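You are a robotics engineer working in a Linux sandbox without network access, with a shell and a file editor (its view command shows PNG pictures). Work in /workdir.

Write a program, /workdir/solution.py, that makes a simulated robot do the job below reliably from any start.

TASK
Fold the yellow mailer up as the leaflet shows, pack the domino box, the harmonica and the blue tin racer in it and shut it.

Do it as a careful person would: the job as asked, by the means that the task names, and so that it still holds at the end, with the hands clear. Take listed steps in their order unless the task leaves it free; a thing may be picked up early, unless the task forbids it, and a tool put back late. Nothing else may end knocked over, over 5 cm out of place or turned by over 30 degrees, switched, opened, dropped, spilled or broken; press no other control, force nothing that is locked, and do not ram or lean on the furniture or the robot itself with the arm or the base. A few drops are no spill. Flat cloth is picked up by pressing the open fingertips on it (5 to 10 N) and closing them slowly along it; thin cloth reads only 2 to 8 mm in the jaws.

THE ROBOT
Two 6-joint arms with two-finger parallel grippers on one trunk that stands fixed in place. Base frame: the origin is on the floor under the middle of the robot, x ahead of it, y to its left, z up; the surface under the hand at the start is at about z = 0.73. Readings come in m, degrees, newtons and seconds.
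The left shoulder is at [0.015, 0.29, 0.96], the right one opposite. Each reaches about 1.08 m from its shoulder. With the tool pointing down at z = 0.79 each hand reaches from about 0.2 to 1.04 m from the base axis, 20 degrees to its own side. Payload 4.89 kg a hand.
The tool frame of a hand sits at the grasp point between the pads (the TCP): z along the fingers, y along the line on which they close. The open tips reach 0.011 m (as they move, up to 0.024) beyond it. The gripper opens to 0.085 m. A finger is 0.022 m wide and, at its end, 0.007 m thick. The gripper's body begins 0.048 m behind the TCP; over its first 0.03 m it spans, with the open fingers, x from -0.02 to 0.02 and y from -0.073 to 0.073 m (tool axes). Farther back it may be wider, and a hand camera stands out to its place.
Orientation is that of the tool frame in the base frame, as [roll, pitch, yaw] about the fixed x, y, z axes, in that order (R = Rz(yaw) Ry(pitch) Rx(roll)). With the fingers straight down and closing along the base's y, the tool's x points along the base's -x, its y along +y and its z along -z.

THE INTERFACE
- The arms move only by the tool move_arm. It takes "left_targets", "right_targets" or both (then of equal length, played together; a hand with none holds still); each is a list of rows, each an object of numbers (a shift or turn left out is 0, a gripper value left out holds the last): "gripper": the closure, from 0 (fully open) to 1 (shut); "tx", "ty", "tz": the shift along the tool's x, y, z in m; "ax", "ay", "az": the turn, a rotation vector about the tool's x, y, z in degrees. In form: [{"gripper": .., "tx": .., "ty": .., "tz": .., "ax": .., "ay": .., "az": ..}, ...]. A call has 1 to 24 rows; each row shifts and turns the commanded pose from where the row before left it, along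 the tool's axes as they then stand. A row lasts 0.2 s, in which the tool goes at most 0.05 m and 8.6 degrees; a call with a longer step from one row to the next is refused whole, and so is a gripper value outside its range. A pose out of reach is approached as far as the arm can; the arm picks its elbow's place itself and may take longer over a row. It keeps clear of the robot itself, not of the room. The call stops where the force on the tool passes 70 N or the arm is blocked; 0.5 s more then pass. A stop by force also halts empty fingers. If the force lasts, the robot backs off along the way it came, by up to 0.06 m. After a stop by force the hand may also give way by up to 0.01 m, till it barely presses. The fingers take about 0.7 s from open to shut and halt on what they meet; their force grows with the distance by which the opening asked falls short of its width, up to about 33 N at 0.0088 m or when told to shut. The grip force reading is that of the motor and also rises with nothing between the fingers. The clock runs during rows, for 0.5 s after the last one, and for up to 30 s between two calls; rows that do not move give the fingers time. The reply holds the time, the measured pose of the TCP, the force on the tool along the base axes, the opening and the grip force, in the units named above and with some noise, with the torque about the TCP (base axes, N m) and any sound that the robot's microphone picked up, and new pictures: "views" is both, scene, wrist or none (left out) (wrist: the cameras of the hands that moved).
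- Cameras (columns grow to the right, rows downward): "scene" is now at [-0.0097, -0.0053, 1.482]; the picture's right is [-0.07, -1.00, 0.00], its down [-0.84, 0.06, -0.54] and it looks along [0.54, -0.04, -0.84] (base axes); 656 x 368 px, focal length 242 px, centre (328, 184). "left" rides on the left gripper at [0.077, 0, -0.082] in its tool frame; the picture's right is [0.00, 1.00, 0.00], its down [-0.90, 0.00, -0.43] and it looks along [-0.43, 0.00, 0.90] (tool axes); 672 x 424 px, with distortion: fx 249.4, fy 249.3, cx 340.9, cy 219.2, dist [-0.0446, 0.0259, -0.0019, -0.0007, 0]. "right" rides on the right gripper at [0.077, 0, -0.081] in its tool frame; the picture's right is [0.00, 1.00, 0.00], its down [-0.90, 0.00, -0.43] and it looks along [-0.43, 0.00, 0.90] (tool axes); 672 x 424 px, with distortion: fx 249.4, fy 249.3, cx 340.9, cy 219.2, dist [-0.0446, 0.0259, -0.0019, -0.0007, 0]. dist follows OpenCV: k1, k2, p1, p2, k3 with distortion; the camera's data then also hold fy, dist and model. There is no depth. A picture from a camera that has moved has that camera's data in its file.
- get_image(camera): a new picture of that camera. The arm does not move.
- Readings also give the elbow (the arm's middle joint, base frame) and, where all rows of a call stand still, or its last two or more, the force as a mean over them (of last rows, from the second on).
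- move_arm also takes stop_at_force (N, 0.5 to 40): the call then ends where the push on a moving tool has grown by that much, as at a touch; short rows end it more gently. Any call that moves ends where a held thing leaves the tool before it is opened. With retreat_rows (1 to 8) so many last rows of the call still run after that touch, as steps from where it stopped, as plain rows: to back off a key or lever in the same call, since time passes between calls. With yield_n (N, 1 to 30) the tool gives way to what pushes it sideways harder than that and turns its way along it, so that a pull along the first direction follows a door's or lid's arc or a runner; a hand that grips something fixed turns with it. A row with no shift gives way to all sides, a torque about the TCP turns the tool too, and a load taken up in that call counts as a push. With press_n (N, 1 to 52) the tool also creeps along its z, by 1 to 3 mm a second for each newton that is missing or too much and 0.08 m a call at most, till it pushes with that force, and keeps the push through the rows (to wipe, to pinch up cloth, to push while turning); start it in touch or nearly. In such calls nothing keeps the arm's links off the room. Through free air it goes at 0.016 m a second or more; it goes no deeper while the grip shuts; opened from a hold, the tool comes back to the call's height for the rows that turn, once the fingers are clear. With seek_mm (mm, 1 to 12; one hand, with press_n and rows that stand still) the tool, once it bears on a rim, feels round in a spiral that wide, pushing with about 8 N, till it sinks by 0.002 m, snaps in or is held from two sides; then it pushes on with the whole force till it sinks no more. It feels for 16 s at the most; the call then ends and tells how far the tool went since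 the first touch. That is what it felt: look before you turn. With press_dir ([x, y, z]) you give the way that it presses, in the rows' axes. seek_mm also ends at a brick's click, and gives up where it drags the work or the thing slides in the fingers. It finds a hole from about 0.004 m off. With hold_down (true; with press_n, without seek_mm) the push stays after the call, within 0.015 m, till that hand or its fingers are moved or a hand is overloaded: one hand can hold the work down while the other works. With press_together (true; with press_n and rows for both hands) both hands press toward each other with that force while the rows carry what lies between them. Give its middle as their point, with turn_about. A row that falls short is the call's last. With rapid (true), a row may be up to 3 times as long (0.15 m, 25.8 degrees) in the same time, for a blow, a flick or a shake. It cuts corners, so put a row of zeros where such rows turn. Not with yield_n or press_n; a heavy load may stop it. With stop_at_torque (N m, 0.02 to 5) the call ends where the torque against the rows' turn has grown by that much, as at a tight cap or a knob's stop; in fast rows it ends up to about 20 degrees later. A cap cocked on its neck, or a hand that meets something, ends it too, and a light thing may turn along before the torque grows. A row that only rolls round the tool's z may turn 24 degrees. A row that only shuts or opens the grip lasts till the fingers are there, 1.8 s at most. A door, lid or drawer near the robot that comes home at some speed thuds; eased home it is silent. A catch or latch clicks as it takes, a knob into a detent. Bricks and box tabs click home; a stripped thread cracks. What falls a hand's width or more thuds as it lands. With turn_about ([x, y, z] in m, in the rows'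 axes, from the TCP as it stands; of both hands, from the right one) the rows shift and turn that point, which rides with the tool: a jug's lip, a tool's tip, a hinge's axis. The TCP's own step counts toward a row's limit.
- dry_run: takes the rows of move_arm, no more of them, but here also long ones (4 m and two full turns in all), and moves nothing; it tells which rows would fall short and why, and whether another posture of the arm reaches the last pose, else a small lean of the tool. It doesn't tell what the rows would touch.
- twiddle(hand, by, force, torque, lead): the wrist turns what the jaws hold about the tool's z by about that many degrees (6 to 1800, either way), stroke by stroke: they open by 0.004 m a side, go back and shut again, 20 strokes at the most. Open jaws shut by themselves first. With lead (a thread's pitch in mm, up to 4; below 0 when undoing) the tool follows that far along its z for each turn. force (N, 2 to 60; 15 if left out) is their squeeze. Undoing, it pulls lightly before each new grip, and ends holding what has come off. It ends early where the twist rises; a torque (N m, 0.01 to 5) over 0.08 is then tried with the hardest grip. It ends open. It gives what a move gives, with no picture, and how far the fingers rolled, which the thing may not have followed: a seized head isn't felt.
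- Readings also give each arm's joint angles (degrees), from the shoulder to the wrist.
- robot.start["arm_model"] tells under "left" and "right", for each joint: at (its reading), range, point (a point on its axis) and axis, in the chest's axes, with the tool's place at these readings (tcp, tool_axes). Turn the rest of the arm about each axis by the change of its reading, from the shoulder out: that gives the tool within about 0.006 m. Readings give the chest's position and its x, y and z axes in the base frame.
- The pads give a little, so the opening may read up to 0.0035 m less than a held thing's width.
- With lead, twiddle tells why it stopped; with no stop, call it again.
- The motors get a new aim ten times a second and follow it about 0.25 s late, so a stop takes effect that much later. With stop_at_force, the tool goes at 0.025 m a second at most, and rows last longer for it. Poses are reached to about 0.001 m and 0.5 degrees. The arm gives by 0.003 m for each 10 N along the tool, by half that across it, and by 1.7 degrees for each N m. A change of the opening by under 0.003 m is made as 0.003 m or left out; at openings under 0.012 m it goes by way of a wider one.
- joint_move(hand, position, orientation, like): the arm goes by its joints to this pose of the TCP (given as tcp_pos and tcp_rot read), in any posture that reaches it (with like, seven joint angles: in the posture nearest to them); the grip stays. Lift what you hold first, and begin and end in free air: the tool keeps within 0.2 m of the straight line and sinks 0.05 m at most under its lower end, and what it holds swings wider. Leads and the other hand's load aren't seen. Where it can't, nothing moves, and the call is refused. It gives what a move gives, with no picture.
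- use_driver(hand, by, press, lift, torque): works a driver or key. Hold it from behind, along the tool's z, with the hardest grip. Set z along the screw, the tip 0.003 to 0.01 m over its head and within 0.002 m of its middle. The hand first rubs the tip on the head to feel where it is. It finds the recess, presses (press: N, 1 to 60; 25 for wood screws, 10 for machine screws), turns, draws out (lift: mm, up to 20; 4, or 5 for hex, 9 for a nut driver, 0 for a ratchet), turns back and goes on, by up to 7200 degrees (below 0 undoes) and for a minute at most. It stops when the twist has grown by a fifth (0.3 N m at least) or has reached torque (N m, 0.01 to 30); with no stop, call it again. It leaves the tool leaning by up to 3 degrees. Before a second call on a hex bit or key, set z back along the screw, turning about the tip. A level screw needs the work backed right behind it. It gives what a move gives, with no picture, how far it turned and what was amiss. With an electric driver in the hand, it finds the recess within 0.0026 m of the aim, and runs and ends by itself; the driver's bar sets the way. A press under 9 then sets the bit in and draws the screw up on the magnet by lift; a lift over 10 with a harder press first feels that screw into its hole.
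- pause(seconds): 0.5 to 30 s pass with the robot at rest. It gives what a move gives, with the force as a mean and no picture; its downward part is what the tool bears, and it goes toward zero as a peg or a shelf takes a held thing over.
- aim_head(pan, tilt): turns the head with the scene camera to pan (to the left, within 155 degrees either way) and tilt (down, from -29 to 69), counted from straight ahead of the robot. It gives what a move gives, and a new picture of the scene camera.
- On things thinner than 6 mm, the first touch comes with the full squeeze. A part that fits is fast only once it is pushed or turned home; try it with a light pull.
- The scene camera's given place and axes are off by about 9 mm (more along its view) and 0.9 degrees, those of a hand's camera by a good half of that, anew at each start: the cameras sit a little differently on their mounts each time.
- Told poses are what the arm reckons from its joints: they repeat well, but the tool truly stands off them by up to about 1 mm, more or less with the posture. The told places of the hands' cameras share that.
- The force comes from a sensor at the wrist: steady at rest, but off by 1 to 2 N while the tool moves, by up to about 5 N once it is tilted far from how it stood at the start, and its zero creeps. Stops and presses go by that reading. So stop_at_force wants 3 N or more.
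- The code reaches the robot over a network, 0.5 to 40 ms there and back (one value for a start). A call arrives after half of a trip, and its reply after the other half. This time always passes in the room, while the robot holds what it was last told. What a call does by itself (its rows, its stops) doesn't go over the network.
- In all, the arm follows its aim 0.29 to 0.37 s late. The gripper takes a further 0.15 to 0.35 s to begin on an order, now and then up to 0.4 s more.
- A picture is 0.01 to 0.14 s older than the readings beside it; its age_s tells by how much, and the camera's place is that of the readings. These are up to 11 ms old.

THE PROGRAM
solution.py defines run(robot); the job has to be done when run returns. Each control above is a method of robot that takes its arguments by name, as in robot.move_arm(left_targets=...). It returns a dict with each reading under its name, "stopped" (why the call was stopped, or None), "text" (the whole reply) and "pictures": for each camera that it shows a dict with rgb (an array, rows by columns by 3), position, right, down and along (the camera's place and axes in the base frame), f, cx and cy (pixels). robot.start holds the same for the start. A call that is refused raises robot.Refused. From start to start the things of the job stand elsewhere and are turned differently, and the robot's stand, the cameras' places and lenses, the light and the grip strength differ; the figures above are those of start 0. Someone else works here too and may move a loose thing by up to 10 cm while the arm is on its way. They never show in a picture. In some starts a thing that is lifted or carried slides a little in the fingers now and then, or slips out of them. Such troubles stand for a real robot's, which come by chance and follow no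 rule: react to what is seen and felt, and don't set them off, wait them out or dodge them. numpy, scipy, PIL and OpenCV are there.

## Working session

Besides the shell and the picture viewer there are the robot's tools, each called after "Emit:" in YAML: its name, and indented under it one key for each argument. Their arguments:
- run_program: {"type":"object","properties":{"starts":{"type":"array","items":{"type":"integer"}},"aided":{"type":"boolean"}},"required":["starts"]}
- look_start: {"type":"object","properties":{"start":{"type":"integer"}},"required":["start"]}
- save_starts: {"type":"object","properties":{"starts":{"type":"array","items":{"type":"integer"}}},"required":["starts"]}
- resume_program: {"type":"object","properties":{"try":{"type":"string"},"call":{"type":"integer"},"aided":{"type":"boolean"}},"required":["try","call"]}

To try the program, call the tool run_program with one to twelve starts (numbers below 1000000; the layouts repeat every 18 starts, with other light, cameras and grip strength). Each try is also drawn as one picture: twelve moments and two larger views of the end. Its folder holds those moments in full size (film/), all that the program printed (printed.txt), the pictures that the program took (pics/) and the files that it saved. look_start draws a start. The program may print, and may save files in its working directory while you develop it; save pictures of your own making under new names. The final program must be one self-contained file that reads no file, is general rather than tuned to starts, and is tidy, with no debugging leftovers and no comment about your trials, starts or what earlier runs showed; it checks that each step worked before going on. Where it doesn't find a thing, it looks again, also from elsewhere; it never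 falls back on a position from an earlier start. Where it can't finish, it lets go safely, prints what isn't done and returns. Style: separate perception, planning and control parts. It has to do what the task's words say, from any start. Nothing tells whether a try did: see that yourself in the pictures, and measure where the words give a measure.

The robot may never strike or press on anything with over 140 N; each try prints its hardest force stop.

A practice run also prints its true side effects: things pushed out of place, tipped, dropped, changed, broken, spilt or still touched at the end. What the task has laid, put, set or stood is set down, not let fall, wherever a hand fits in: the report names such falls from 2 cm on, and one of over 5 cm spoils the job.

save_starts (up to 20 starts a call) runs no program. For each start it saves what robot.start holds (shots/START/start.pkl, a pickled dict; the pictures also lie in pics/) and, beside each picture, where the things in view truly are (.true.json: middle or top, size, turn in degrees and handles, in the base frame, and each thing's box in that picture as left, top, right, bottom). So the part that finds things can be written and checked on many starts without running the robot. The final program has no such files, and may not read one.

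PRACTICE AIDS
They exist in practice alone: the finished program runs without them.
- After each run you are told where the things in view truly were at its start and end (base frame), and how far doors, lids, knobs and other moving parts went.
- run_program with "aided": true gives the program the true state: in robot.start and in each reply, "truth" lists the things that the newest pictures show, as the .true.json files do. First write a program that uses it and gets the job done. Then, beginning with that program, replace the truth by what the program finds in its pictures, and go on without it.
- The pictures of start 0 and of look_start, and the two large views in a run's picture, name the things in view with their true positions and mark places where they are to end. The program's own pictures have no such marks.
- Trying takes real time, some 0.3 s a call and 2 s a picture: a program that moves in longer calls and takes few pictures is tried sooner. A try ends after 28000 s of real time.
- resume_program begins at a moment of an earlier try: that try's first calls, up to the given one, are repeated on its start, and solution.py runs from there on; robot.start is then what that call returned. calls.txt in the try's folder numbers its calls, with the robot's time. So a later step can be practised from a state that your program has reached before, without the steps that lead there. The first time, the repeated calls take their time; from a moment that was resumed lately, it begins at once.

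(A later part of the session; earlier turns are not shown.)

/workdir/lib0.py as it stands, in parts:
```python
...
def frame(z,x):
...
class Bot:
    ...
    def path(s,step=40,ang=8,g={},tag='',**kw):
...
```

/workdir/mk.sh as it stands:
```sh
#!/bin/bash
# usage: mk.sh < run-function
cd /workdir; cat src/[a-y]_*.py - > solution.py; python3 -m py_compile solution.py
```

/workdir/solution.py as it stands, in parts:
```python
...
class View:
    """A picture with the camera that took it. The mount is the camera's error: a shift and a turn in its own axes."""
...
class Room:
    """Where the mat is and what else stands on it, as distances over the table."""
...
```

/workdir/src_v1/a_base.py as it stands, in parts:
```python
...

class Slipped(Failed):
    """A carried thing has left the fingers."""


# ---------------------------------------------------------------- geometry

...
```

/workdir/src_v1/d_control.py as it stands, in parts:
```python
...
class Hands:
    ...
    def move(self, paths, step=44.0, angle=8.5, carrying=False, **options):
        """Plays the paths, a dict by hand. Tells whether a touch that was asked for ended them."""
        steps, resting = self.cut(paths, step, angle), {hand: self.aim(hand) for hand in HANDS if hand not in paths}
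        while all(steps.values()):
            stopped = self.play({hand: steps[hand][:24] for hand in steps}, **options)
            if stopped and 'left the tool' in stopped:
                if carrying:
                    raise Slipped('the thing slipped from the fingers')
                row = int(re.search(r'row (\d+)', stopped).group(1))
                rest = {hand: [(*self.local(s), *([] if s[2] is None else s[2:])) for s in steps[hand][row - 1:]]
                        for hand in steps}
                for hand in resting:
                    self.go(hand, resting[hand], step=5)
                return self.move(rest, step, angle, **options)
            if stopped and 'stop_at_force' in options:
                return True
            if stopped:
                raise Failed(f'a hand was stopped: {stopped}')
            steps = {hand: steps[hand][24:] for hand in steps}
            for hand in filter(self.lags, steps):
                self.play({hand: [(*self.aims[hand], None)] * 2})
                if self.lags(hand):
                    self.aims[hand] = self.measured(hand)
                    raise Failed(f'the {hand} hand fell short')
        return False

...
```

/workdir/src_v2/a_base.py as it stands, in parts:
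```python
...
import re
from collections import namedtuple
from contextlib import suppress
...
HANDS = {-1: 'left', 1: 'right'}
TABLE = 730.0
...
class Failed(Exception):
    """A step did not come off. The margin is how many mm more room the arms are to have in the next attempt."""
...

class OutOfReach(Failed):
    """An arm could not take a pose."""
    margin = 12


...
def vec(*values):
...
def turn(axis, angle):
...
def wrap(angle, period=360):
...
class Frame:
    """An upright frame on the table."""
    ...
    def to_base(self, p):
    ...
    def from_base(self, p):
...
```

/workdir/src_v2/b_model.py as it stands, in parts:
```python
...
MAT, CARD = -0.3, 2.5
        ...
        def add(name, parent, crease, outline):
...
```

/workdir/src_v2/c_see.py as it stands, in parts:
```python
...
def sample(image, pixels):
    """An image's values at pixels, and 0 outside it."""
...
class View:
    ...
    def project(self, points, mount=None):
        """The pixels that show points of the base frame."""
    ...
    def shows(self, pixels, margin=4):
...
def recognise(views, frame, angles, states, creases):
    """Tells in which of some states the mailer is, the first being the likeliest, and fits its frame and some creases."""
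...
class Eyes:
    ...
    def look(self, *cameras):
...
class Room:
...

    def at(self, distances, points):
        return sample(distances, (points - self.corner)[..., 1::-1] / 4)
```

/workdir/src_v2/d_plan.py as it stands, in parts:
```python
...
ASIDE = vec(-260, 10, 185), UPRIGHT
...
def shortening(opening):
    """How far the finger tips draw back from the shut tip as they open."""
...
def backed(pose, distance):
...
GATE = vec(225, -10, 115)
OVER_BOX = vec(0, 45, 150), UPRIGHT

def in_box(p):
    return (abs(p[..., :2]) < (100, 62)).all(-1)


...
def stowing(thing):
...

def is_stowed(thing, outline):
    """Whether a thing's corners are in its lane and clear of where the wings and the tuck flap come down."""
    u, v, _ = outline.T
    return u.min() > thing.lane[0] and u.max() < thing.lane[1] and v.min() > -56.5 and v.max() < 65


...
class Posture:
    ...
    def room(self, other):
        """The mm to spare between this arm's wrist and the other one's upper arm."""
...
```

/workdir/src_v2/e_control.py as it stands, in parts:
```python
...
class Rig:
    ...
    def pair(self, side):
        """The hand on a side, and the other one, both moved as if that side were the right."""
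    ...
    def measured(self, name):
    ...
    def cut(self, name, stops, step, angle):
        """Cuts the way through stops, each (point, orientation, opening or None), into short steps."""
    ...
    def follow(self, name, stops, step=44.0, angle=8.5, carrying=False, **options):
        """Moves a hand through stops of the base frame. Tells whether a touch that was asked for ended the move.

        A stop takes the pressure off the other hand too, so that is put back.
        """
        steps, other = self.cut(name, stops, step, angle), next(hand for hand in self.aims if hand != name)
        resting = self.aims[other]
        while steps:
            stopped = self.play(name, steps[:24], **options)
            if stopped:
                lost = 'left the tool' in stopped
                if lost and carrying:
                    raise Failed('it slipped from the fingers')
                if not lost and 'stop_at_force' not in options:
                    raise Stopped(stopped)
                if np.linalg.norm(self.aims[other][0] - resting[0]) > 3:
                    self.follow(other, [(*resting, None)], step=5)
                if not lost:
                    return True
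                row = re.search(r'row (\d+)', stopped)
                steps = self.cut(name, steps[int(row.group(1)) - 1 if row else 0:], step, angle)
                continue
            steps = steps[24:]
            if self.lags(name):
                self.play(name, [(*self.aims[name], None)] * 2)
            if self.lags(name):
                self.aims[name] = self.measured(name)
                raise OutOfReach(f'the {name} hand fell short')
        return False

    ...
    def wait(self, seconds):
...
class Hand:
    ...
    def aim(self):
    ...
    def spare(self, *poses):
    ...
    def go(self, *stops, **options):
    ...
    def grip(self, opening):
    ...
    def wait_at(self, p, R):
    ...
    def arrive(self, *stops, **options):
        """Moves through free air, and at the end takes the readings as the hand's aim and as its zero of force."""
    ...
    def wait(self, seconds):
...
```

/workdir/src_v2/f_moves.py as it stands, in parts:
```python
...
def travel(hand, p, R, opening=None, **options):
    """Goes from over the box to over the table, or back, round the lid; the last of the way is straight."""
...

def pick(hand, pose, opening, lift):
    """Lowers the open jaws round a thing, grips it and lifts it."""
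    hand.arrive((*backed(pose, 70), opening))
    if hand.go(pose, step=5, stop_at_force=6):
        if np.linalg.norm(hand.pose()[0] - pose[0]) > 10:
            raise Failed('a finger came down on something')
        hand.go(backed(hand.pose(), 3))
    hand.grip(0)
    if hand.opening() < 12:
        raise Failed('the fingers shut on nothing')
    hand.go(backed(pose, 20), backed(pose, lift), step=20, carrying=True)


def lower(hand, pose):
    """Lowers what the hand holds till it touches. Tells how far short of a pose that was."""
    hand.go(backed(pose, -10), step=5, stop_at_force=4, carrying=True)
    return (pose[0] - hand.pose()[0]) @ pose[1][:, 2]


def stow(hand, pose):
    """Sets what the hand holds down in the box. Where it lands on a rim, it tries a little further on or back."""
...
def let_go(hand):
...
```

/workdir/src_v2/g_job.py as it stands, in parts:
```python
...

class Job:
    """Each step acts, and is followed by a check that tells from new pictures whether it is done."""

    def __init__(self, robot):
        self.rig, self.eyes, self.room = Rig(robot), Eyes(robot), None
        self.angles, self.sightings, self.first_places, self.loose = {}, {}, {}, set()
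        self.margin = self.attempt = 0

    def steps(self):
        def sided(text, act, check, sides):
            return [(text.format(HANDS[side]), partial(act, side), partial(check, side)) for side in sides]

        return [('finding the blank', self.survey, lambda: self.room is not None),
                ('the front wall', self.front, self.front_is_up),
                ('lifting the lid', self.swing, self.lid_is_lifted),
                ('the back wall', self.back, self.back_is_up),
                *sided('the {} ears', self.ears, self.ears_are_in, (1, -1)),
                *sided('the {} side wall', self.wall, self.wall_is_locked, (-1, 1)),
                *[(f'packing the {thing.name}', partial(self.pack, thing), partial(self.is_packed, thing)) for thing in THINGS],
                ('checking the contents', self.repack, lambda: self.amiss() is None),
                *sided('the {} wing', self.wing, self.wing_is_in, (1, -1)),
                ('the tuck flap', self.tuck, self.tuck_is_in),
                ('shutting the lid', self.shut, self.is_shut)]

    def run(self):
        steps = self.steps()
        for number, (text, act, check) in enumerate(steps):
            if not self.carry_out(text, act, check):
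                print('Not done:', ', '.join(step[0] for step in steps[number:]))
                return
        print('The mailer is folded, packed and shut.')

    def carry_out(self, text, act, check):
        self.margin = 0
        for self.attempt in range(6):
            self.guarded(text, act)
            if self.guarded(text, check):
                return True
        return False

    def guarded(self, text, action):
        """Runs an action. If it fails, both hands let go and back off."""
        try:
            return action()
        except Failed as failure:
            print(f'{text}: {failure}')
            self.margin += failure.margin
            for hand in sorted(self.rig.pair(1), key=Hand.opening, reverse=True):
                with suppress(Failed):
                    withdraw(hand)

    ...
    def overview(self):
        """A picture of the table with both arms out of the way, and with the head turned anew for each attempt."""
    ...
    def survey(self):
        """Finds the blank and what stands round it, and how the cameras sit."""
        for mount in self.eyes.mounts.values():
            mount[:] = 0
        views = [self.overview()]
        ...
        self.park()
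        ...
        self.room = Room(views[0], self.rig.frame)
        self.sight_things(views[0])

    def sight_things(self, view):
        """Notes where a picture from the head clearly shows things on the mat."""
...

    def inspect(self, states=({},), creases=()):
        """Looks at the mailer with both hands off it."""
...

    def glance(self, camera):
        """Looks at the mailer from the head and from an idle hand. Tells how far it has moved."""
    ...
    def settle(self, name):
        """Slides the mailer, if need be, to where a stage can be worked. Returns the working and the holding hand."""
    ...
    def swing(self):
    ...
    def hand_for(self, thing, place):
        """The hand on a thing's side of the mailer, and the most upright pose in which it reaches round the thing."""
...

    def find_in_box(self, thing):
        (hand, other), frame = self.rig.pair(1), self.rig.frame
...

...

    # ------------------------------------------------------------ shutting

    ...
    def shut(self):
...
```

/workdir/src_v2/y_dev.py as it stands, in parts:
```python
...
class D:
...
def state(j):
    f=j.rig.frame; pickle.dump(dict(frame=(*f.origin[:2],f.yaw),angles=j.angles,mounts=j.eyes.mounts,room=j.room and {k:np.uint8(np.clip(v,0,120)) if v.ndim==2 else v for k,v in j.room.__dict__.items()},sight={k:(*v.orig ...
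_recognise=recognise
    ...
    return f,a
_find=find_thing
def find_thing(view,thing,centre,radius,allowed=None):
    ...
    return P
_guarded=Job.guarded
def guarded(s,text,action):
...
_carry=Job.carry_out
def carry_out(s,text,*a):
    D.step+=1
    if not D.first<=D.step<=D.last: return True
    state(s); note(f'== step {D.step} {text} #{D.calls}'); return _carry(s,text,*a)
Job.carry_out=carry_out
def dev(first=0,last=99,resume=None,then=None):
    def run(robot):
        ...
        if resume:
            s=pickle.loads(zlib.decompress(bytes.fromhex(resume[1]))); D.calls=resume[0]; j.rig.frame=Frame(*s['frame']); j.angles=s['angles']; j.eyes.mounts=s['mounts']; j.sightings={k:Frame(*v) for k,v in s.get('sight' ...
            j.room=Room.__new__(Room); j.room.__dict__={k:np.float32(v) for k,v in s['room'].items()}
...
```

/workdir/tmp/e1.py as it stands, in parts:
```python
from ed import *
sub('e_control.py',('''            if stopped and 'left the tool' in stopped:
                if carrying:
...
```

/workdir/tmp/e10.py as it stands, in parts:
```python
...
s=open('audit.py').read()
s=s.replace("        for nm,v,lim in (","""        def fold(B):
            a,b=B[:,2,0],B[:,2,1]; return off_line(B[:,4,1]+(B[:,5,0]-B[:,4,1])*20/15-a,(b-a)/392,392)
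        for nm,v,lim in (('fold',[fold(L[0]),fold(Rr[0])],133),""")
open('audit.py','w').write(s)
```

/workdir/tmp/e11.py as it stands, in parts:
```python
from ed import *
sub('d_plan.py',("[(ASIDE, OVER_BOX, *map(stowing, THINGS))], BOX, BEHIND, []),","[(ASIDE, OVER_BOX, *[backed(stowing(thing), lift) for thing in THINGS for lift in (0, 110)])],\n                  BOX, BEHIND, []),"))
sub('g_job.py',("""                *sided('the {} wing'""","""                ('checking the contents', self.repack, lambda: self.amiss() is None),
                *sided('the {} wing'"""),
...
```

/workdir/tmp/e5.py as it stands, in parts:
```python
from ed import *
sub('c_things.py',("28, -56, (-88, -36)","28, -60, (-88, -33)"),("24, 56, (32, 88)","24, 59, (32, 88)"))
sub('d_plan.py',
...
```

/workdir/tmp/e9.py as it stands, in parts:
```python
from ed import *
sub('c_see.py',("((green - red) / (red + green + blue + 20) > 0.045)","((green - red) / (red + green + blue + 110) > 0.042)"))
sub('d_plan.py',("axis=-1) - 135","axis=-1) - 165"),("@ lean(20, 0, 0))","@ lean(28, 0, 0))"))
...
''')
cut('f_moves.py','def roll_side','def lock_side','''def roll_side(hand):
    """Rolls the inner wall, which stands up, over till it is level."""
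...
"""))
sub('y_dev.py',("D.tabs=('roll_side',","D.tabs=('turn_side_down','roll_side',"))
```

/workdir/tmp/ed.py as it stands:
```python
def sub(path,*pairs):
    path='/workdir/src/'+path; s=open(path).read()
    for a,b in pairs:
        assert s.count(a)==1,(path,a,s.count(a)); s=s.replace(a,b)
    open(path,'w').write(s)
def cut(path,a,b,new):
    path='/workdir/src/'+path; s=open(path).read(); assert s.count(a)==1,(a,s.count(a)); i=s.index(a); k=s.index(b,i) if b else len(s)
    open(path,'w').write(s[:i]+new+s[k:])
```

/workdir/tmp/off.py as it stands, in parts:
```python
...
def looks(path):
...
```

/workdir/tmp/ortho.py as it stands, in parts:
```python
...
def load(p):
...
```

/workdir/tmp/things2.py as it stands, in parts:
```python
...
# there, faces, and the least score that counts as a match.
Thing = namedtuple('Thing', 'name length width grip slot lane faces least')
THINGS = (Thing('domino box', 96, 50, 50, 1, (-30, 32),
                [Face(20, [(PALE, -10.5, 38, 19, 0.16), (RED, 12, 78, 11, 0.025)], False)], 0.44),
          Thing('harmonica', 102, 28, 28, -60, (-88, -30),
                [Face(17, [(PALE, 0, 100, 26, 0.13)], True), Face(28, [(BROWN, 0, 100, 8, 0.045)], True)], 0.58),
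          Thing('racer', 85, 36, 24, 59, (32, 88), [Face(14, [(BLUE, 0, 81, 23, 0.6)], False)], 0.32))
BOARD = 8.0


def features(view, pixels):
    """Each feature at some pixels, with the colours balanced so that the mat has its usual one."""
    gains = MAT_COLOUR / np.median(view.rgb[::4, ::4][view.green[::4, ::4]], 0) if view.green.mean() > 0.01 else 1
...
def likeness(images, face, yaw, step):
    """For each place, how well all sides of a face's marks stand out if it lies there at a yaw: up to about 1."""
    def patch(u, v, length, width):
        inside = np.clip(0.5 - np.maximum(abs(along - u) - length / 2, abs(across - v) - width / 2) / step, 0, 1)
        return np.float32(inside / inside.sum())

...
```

```bash
cd /workdir; cat > src/c_things.py <<'E'


# ---------------------------------------------------------------- perception: the things to pack

BLUE, PALE, RED, BROWN, DARK = range(5)
MAT_COLOUR = vec(67, 96, 78)
BOARD = 8.0

# A face that a thing may turn upward has a height at which its marks are seen, marks, the score of a sure match, and
# whether it is metal. A mark is a patch (its offset across, length, width) that has more of a feature than what lies
# on each side of it, by about the contrast given.
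Face = namedtuple('Face', 'top marks sure metal', defaults=[False])

# A thing has a length, a width, a width where it is gripped, a place along U in the box, a lane there, and faces.
Thing = namedtuple('Thing', 'name length width grip slot lane faces')
THINGS = (Thing('domino box', 96, 50, 50, 1, (-32, 34), (Face(20, ((PALE, -10.5, 38, 19, 0.16), (RED, 12, 78, 11, 0.025)), 0.6),)),
          Thing('harmonica', 102, 28, 28, -60, (-88, -30), (Face(17, ((PALE, 0, 100, 26, 0.13),), 0.62, True),
                                                            Face(28, ((BROWN, 0, 100, 8, 0.045),), 0.5, True))),
          Thing('racer', 85, 36, 24, 59, (32, 88), (Face(14, ((BLUE, 0, 81, 23, 0.6),), 0.38),)))

# A match is sure from a quality of 1 on.
Match = namedtuple('Match', 'quality place face')


def quality(match):
    return match.quality


def features(view, pixels):
    """Each feature at some pixels, with the colours balanced so that the mat has its usual one."""
    gains = MAT_COLOUR / np.median(view.rgb[view.green], 0) if view.green.mean() > 0.01 else 1
    smooth = cv2.GaussianBlur(np.float32(view.rgb * gains), (0, 0), 0.7)
    rgb = cv2.remap(smooth, pixels, None, cv2.INTER_LINEAR, borderMode=cv2.BORDER_REPLICATE)
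    total = rgb.sum(2) + 12
    red, green, blue = rgb.transpose(2, 0, 1) / total
    return (np.clip((blue - red - 0.07) / 0.1, 0, 1), -np.sqrt(np.ptp(rgb, axis=2) / total + 0.01),
            np.clip(red - green, 0, 1), np.clip(red - green - 0.6 * abs(green - blue), 0, 1), -np.log(total))


def square(count, step):
    span = np.arange(-count, count + 1) * step
    return np.stack(np.meshgrid(span, span, 0, indexing='ij'), -1)[:, :, 0]


def likeness(images, face, yaw, step, paper):
    """For each place, how well all sides of a face's marks stand out if it lies there at a yaw: up to about 1.

    Where there is white paper about, metal is told from it by a dark end.
    """
    def patch(u, v, length, width):
        inside = np.clip(0.5 - np.maximum(abs(along - u) - length / 2, abs(across - v) - width / 2) / step, 0, 1)
        return np.float32(inside / inside.sum())

    def contrast(feature, usual, inner, outer):
        return np.tanh(cv2.matchTemplate(images[feature], patch(*inner) - patch(*outer), cv2.TM_CCORR) / usual)

    along, across, _ = np.moveaxis(square(int(62 / step), step) @ turn(W, yaw), -1, 0)
    sides, shades = [], [1]
    for feature, v, length, width, usual in face.marks:
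        for end in (-1, 1):
            half, tip = end * length / 4, end * length / 2
            sides += [contrast(feature, usual, (half, v, length / 2, width), (half, v + flank, length / 2, 6))
                      for flank in (-width / 2 - 4, width / 2 + 4)]
            sides.append(contrast(feature, usual, (tip - 8 * end, v, 16, width), (tip + 4 * end, v, 6, width)))
    if face.metal and paper:
        shades = [contrast(DARK, 0.4, (tip, 0, 13, 10), (tip, flank, 9, 6)) for tip in (-44, 44) for flank in (-21, 21)]
    return (np.min(sides, 0) + np.mean(sides, 0)) / 2 - 0.8 * np.clip(0.3 - np.max(shades, 0), 0, 0.6)


def spot(view, face, centre, radius, step, yaws, paper, allowed=lambda places: True):
    """The best match of a face of a thing that lies at the centre's height, within a radius of it and clear of the fingers."""
    rim = int(62 / step)
    places = centre + square(int(radius / step) + rim, step)
    pixels = view.project(places + W * face.top).astype(np.float32)
    images = features(view, pixels)
    places, pixels = places[rim:-rim, rim:-rim], pixels[rim:-rim, rim:-rim]
    shown = view.shows(pixels, 10) & ((pixels[..., 1] < view.centre[1] + 50) | (view.camera == 'scene'))
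    scores = np.array([likeness(images, face, yaw, step, paper) for yaw in yaws])
    scores = np.where(shown & (np.linalg.norm(places - centre, axis=-1) <= radius) & allowed(places), scores, -1)
    best, *at = np.unravel_index(scores.argmax(), scores.shape)
    x, y, z = places[tuple(at)]
    return Match(scores.max() / face.sure, Frame(x, y, yaws[best], z), face)


def find_things(view, centre, radius, allowed, paper):
    """The best match of each thing within a radius of a centre. None is looked for where another one surely lies."""
    def vacant(places):
        return allowed(places) & np.all([np.linalg.norm(places - match.place.origin, axis=-1) > 20
                                         for match in matches.values() if match.quality > 1], 0)

    def best(face):
        coarse = spot(view, face, centre, radius, 4 if radius > 200 else 3, np.arange(0, 360, 10), paper, vacant).place
        return spot(view, face, coarse.origin, 7, 1, coarse.yaw + np.arange(-8, 8.1, 2), paper)

    matches = {}
    for thing in sorted(THINGS, key=lambda thing: thing.faces[0].metal):
        matches[thing] = max(map(best, thing.faces), key=quality)
    return matches


def corners(thing, place, margin=0.0):
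    return place.to_base([((thing.length / 2 + margin) * u, (thing.width / 2 + margin) * v, 0) for u in (-1, 1) for v in (-1, 1)])


def find_on_table(view, centre, radius, allowed):
    """Matches at the height of what each thing lies on, which is the mat if it is green all round and else the board."""
    def grounded(thing, match):
        green = sample(np.float32(view.green), view.project(corners(thing, match.place, 5))).mean()
        top, height = match.place.origin + W * match.face.top, TABLE + (0 if green > 0.4 else BOARD)
        x, y, _ = top + (view.position - top) * (height + match.face.top - top[2]) / (view.position - top)[2]
        return match._replace(place=Frame(x, y, match.place.yaw, height))

    matches = find_things(view, vec(*centre[:2], TABLE + BOARD), radius, allowed, paper=True)
    return {thing: grounded(thing, match) for thing, match in matches.items()}


def find_in_box(view, frame):
    """Matches on the box's floor. Metal mirrors the lid at its far end, so it is placed by its near one."""
    def by_near_end(thing, match):
        place, steps = match.place, np.arange(-20, 21)
        slant = -place.axes[:, 0] @ frame.axes[:, 1]
        along = place.axes[:, 0] * np.sign(slant)
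        line = place.origin + W * match.face.top + along * (thing.length / 2 + steps[:, None])
        beyond = sample(view.yellow, view.project(line)) > 0.5
        if not match.face.metal or abs(slant) < 0.7 or beyond[0] or not beyond.any():
            return match
        x, y, z = place.origin + along * (steps[beyond.argmax()] - 1.5)
        return match._replace(place=Frame(x, y, place.yaw, z))

    matches = find_things(view, frame.to_base(W * (MAT + CARD)), 90,
                          lambda places: (abs(frame.from_base(places)[..., :2]) < (84, 50)).all(-1), paper=False)
    return {thing: by_near_end(thing, match) for thing, match in matches.items()}
E
cd tmp; cat > e40.py <<'E'
from ed import *
sub('a_base.py',("from collections import namedtuple","from collections import Counter, namedtuple"))
sub('c_see.py',("""    def at(self, distances, points):
""","""    def avoid(self, point, radius):
        \"\"\"Counts what lies within a radius of a point as taken.\"\"\"
        cells = np.moveaxis(np.indices(self.space.shape), 0, -1)
        self.space = np.clip(np.linalg.norm(4 * cells - (point - self.corner)[:2], axis=-1) - radius, 0, self.space)

    def at(self, distances, points):
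"""))
sub('d_plan.py',("""def in_box(p):
    return (abs(p[..., :2]) < (100, 62)).all(-1)
""","""def in_box(p, margin=0.0):
    return (abs(p[..., :2]) - margin < (100, 62)).all(-1)
"""),("""def is_stowed(thing, outline):
    \"\"\"Whether a thing's corners are in its lane and clear of where the wings and the tuck flap come down.\"\"\"
    u, v, _ = outline.T
    return u.min() > thing.lane[0] and u.max() < thing.lane[1] and""","""def is_stowed(outline, lane):
    \"\"\"Whether a thing's corners are in a lane and clear of where the wings and the tuck flap come down.\"\"\"
    u, v, _ = outline.T
    return u.min() > lane[0] and u.max() < lane[1] and"""))
cut('f_moves.py','def pick(','def lower(','''def pick(hand, pose, opening, widest, lift):
    """Lowers the open jaws round a thing, grips it and lifts it. Tells how far short of the pose it was gripped."""
    hand.arrive((*backed(pose, 70), opening))
    if hand.go(pose, step=5, stop_at_force=6):
        if np.linalg.norm(hand.pose()[0] - pose[0]) > 28:
            raise Failed('a finger came down on something')
        hand.go(backed(hand.pose(), 2.5 + 0.6 * shortening(opening)))
    short = np.linalg.norm(hand.aim()[0] - pose[0])
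    hand.grip(0)
    if not 12 < hand.opening() < widest:
        raise Failed('the fingers did not shut on it')
    hand.go(backed(pose, short + 20), backed(pose, short + lift), step=20, carrying=True)
    return short


''')
sub('g_job.py',("""class Job:
""","""Step = namedtuple('Step', 'text act check attempts', defaults=[6])


class Job:
"""),("""        self.angles, self.sightings, self.first_places, self.loose = {}, {}, {}, set()
""","""        self.angles, self.sightings, self.first_places = {}, {}, []
        self.amiss, self.dropped, self.tries = THINGS, set(), Counter()
"""))
cut('g_job.py',"    def steps(self):","    def guarded(",'''    def steps(self):
        def sided(text, act, check, sides):
            return [Step(text.format(HANDS[side]), partial(act, side), partial(check, side)) for side in sides]

        return [Step('finding the blank', self.survey, lambda: self.room is not None),
                Step('the front wall', self.front, self.front_is_up),
                Step('lifting the lid', self.swing, self.lid_is_lifted),
                Step('the back wall', self.back, self.back_is_up),
                *sided('the {} ears', self.ears, self.ears_are_in, (1, -1)),
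                *sided('the {} side wall', self.wall, self.wall_is_locked, (-1, 1)),
                Step('packing', self.pack, self.is_packed, 16),
                *sided('the {} wing', self.wing, self.wing_is_in, (1, -1)),
                Step('the tuck flap', self.tuck, self.tuck_is_in),
                Step('shutting the lid', self.shut, self.is_shut)]

    def run(self):
        steps = self.steps()
        for number, step in enumerate(steps):
            if not self.carry_out(step):
                print('Not done:', ', '.join(step.text for step in steps[number:]))
                print('Not packed:', ', '.join(thing.name for thing in self.amiss) or 'nothing')
                return
        print('The mailer is folded, packed and shut.')

    def carry_out(self, step):
        self.margin = 0
        for self.attempt in range(step.attempts):
            self.guarded(step.text, step.act)
            if self.guarded(step.text, step.check):
                return True
        return False

''')
cut('g_job.py',"        self.sight_things(views[0])","    def inspect(",'''        matches = find_on_table(views[0], MAT_MIDDLE, 560, lambda places: self.room.at(self.room.support, places) > 0)
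        self.sightings = {thing: match.place for thing, match in matches.items() if match.quality > 1.1}
        self.first_places = list(self.sightings.values())

''')
cut('g_job.py',"    def find_in_box(self, thing):","    # ------------------------------------------------------------ shutting",'''    def may_lie_at(self, places):
        """Tells the places beside the box that were bare mat at first, or near where the things stood."""
        near = [np.linalg.norm(places - first.origin, axis=-1) < 190 for first in self.first_places]
        return (((self.room.at(self.room.space, places) > 0) | np.any(near or [True], 0))
                & (self.room.at(self.room.support, places) > 0) & ~in_box(self.rig.frame.from_base(places)))

    def note(self, matches):
        self.sightings.update({thing: match.place for thing, match in matches.items() if match.quality > 1})
        return matches

    def look_in_box(self):
        hand, other = self.rig.pair(1)
        other.wait_at(*ASIDE)
        travel(hand, *OVER_BOX, 60)
        hand.wait(0.5)
        views = self.eyes.look(hand.name, 'scene')
        self.rig.frame, _ = recognise(views, self.rig.frame, self.angles, [{}], ())
        return self.note(find_in_box(views[0], self.rig.frame))

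    def look_on_table(self, thing, guess, height):
        hand, pose = self.hand_for(thing, guess)
        self.rig.pair(hand.arm)[1].wait_at(*ASIDE)
        travel(hand, *backed(pose, height), min(thing.width + 26, 85))
        hand.wait(0.5)
        return self.note(find_on_table(self.eyes.look(hand.name)[0], guess.origin, 25 + 0.8 * height, self.may_lie_at))[thing]

    def search(self, thing):
        """Matches of a thing where it was last, in the box, where the things stood at first, and where the head sees it."""
        def near(*guesses):
            return (self.look_on_table(thing, guess, 170) for guess in guesses
                    if guess and not in_box(self.rig.frame.from_base(guess.origin)))

        yield from near(self.sightings.get(thing))
        yield self.look_in_box()[thing]
        yield from near(*self.first_places)
        yield from near(find_on_table(self.overview(), MAT_MIDDLE, 560, self.may_lie_at)[thing].place)

    def find(self, thing):
        """The first sure match of a thing. Where there is none, and at each third try, it is the best of all."""
        matches = []
        for match in self.search(thing):
            matches.append(match)
            if match.quality > 1 and self.tries[thing] % 3:
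                break
        best = max(matches, key=quality)
        if best.quality < 0.55:
            raise Failed(f'the {thing.name} is not to be seen')
        return best

    def pinpoint(self, thing):
        """A thing's frame, on the table once a close look bears it out. The box is slid away from a thing that lies by it."""
        match = self.find(thing)
        for _ in range(4):
            self.sightings[thing] = guess = match.place
            if in_box(self.rig.frame.from_base(guess.origin)):
                return guess
            if in_box(self.rig.frame.from_base(guess.origin), 60):
                self.room.avoid(guess.origin, 65)
                self.settle('pack')
            close = self.look_on_table(thing, guess, 75)
            match = close if close.quality > 0.8 * min(match.quality, 1) else self.find(thing)
            if np.linalg.norm(match.place.origin - guess.origin) < 9:
                return match.place
        raise Failed(f'the pictures of the {thing.name} do not agree')

    def next_thing(self):
        """Things go in their order, after those that lie badly in the box. One that failed twice waits for the others."""
        def urgency(thing):
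            inside = thing in self.sightings and in_box(self.rig.frame.from_base(self.sightings[thing].origin))
            return self.tries[thing] // 2, not inside, thing not in self.dropped

        return min(self.amiss, key=urgency)

    def pack(self):
        thing = self.next_thing()
        self.tries[thing] += 1
        self.settle('pack')
        place = self.pinpoint(thing)
        inside = in_box(self.rig.frame.from_base(place.origin))
        opening = thing.grip + 12 if inside or self.tries[thing] > 1 else thing.width + 26
        hand, pose = self.hand_for(thing, place)
        travel(hand, *backed(pose, 90 if inside else 70))
        try:
            short = pick(hand, pose, opening, thing.width + 5, 95 if inside else 55)
            self.carry(hand, thing, pose, short)
            self.dropped.discard(thing)
        except Slipped:
            self.dropped.add(thing)
            self.tries[thing] -= 1
            raise
        finally:
            x, y, _ = self.rig.measured(hand.name)[0]
            self.sightings[thing] = Frame(x, y, place.yaw, TABLE + BOARD)

    def carry(self, hand, thing, origin, short):
        """Takes a thing that a hand holds into the box, or else back to where it came from."""
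        origin, target = hand.to_base(*backed(origin, short))[:2], backed(stowing(thing), short)
        try:
            travel(hand, *backed(target, 90), carrying=True)
            self.glance(HANDS[-hand.arm])
            stow(hand, target)
        except Failed:
            if hand.opening() > 12:
                travel(hand, *backed(hand.from_base(*origin), 90), carrying=True)
                lower(hand, hand.from_base(*origin))
                let_go(hand)
            raise

    def is_packed(self):
        """Things have to keep to their lanes till all are in. One that was dropped is set down anew, even if it fell well."""
        outlines = {thing: self.rig.frame.from_base(corners(thing, match.place))
                    for thing, match in self.look_in_box().items() if match.quality > 1}
        self.amiss = [thing for thing in THINGS if thing in self.dropped or thing not in outlines
                      or not is_stowed(outlines[thing], thing.lane if len(outlines) < len(THINGS) else (-88, 88))]
        return not self.amiss

''')
sub('a_base.py',("""class OutOfReach(Failed):""","""class Slipped(Failed):
    \"\"\"A thing left the fingers.\"\"\"


class OutOfReach(Failed):"""))
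sub('e_control.py',("raise Failed('it slipped from the fingers')","raise Slipped('the thing slipped from the fingers')"))
sub('c_things.py',("BOARD = 8.0\n","MAT_MIDDLE = vec(560, 0, TABLE)\nBOARD = 8.0\n"))
# dev
cut('y_dev.py',"_find=find_thing","_guarded=",'''_find=find_things
def find_things(view,centre,radius,allowed,paper):
    M=_find(view,centre,radius,allowed,paper); out=[]
    for thing,m in M.items():
        x=D.T.get({'racer':'blue tin racer'}.get(thing.name,thing.name)); P=m.place; p=D.job.rig.frame.from_base(P.origin)
        e=x and Frame(*1000*np.array(x['centre'][:2]),x['yaw']).from_base(P.origin)[:2]
        if m.quality>.8 or (x and np.linalg.norm(e)<20): out.append(f'{thing.name[0]}{thing.faces.index(m.face)} q{m.quality:.1f} ({p[0]:.0f},{p[1]:.0f},{wrap(P.yaw-D.job.rig.frame.yaw,180):.0f})'+(f" e{e[0]:.0f},{e[1]:.0f}"+(f" t{x['tilt']}" if x['tilt'] else '') if x else ''))
    note(f'=- #{D.calls} see {view.camera[0]}{radius:.0f}',' | '.join(out))
    return M
''')
sub('y_dev.py',("sight={k:(","sight={k.name:("),("""def carry_out(s,text,*a):""","def carry_out(s,step):"),("{text} #{D.calls}'); return _carry(s,text,*a)","{step.text} #{D.calls}'); return _carry(s,step)"),
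("j.sightings={k:Frame(*v) for k,v in s.get('sight',{}).items()}; j.first_places=dict(j.sightings)","j.sightings={t:Frame(*s['sight'][t.name]) for t in THINGS if t.name in s.get('sight',{})}; j.first_places=list(j.sightings.values())"))
E
python e40.py; cd ..; echo "run=dev()" | ./mk.sh; cat tmp/t21.py
```

```text
from off import *
# scene sightings over all saved surveys
for run in sorted(glob.glob('/workdir/runs/0[45][0-9]_*')):
    if not os.path.exists(run+'/look004.pkl') or len(glob.glob(run+'/state*'))<2: continue
    d,(v,)=looks(run+'/look004.pkl'); s=pickle.load(open(sorted(glob.glob(run+'/state*'))[1],'rb')); v=View('scene',d['pics'][0],s['mounts']['scene'])
    j=Job.__new__(Job); j.sightings={}; j.first_places={}; j.room=Room.__new__(Room); j.room.__dict__={k:np.float32(x) for k,x in s['room'].items()}; D.job=j; j.rig=type('r',(),{'frame':Frame(*s['frame'])})
    j.sight_things(v); print(run[14:],{k[:4]:int(np.linalg.norm(p.origin[:2]-1000*np.array(d['things'][{'racer':'blue tin racer'}.get(k,k)]['centre'][:2]))) for k,p in j.sightings.items()})
```

```bash
cd /workdir; grep -c "def next_thing" solution.py; python -c "import solution; print('ok')"; cd tmp; cat > t35.py <<'E'
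from ds import *
import multiprocessing as mp
cv2.setNumThreads(1)
def one(run):
    d,(v,)=looks(run+'/look004.pkl'); st=sorted(glob.glob(run+'/state*'))
    s=pickle.load(open(st[1],'rb')); v=View('scene',d['pics'][0],s['mounts']['scene'])
    room=Room.__new__(Room); room.__dict__={k:np.float32(x) for k,x in s['room'].items()}
    D.job=type('j',(),{'rig':type('r',(),{'frame':Frame(*s['frame'])})}); t0=time.process_time()
    M=find_on_table(v,MAT_MIDDLE,560,lambda p:room.at(room.support,p)>0)
    return run[14:]+' '+'  '.join(f"{t.name[0]}{t.faces.index(m.face)} q{m.quality:.2f} e{np.linalg.norm(m.place.origin[:2]-pose(d,t.name)[0].origin[:2]):.0f}" for t,m in M.items() if pose(d,t.name)[0])+f' {time.process_time()-t0:.0f}s'
R=[r for r in sorted(glob.glob('/workdir/runs/0[45][0-9]_*')) if os.path.exists(r+'/look004.pkl') and len(glob.glob(r+'/state*'))>1]
with mp.Pool(2) as p: print('\n'.join(p.map(one,R[-34:])))
E
python t35.py
```

```text
1
ok
040_start1 d0 q1.36 e0  r0 q1.84 e3  h0 q1.01 e7 1s
040_start17 d0 q1.37 e2  r0 q2.17 e5  h0 q0.97 e6 1s
040_start6 d0 q1.35 e3  r0 q1.96 e6  h0 q0.83 e8 1s
043_start14 d0 q1.32 e3  r0 q2.03 e7  h0 q0.81 e7 1s
043_start17 d0 q1.36 e2  r0 q2.17 e5  h0 q0.97 e6 1s
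043_start6 d0 q1.34 e3  r0 q1.98 e6  h0 q0.83 e11 1s
047_start37 d0 q1.34 e0  r0 q1.92 e4  h0 q0.98 e4 1s
047_start41 d0 q1.24 e2  r0 q1.96 e9  h0 q0.77 e3 1s
047_start51 d0 q0.97 e2  r0 q1.70 e11  h0 q1.23 e9 1s
047_start52 d0 q1.41 e1  r0 q1.83 e13  h0 q0.83 e11 1s
051_start18 d0 q0.59 e186  r0 q1.29 e9  h0 q1.03 e10 1s
051_start27 d0 q1.16 e2  r0 q1.72 e2  h0 q1.27 e4 1s
051_start51 d0 q0.97 e1  r0 q1.67 e12  h0 q1.24 e8 1s
051_start52 d0 q1.41 e1  r0 q1.82 e13  h0 q0.83 e11 1s
055_start20 d0 q0.58 e6  r0 q1.29 e9  h0 q1.10 e11 1s
055_start22 d0 q0.88 e5  r0 q1.81 e12  h0 q0.85 e11 1s
055_start28 d0 q1.15 e1  r0 q1.42 e8  h0 q0.85 e10 1s
055_start31 d0 q1.32 e0  r0 q2.03 e4  h0 q0.77 e246 1s
055_start34 d0 q1.30 e3  r0 q1.89 e15  h0 q0.95 e10 1s
055_start35 d0 q1.27 e1  r0 q1.65 e4  h0 q0.89 e9 1s
056_start57 d0 q1.21 e4  r0 q1.86 e7  h1 q1.12 e208 1s
056_start60 d0 q1.42 e2  r0 q1.84 e7  h0 q0.87 e12 1s
056_start61 d0 q0.96 e1  r0 q1.77 e8  h0 q0.91 e9 1s
056_start62 d0 q1.20 e3  r0 q1.96 e7  h0 q0.75 e6 1s
056_start65 d0 q1.17 e2  r0 q1.42 e11  h0 q0.66 e407 1s
056_start66 d0 q0.98 e2  r0 q1.74 e5  h0 q1.12 e10 1s
056_start70 d0 q1.39 e2  r0 q1.90 e14  h0 q0.95 e10 1s
059_start28 d0 q1.13 e1  r0 q1.44 e8  h0 q0.85 e9 1s
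059_start42 d0 q1.38 e1  r0 q1.87 e3  h0 q0.89 e6 1s
059_start57 d0 q1.22 e4  r0 q1.88 e7  h1 q0.97 e207 1s
059_start65 d0 q1.15 e1  r0 q1.40 e10  h0 q0.66 e408 1s
```

```bash
cd /workdir/tmp; python - <<'E'
from ed import *
sub('g_job.py',("if match.quality > 1.1}","if match.quality > 1.2}"),("if inside or self.tries[thing] > 1 else","if inside or thing in self.dropped or self.tries[thing] > 1 else"))
E
cat > x_slip.py <<'E'
_travel=travel; SL=Counter()
def travel(hand,p,R,opening=None,carrying=False):
    if not carrying: return _travel(hand,p,R,opening)
    fr=inspect.stack(0)[1].frame.f_locals; th=fr['thing']; rng=np.random.default_rng(D.calls*7919+int(abs(hand.rig.frame.origin[0])*100))
    if 'Failed' in str(sys.exc_info()[0]) or SL[th]>=NSLIP or rng.random()>PSLIP: return _travel(hand,p,R,opening,carrying=True)
    SL[th]+=1; start=hand.aim()[0]; stops=[]; name=hand.name; old=hand.rig.aims[name]
    if abs(start[0])>190:
        stops=hand.swing(vec(GATE[0],GATE[1],max(GATE[2],min(start[2],p[2]))),R); hand.rig.aims[name]=hand.to_base(*stops[-1])[:2]
    stops+=hand.swing(p,R); hand.rig.aims[name]=old
    k=rng.integers(len(stops)); q,Q,_=stops[k]; tilt=rng.choice([0,0,45,-45])
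    hand.go(*stops[:k+1])
    if tilt and q[0]>170 and hand.spare((q,Q@turn(U,tilt)))>0: hand.go((q+W*5,Q@turn(U,tilt)))
    hand.grip(min(hand.opening()+25,85)); note('FAILED emulated slip',th.name,q.round(),tilt); hand.go((q+W*25,Q,0))
    raise Slipped('emulated')
import sys
NSLIP,PSLIP=2,.65
E
cd ..; (cat tmp/x_slip.py; echo "run=dev()") | ./mk.sh
```

```text
(no output)
```

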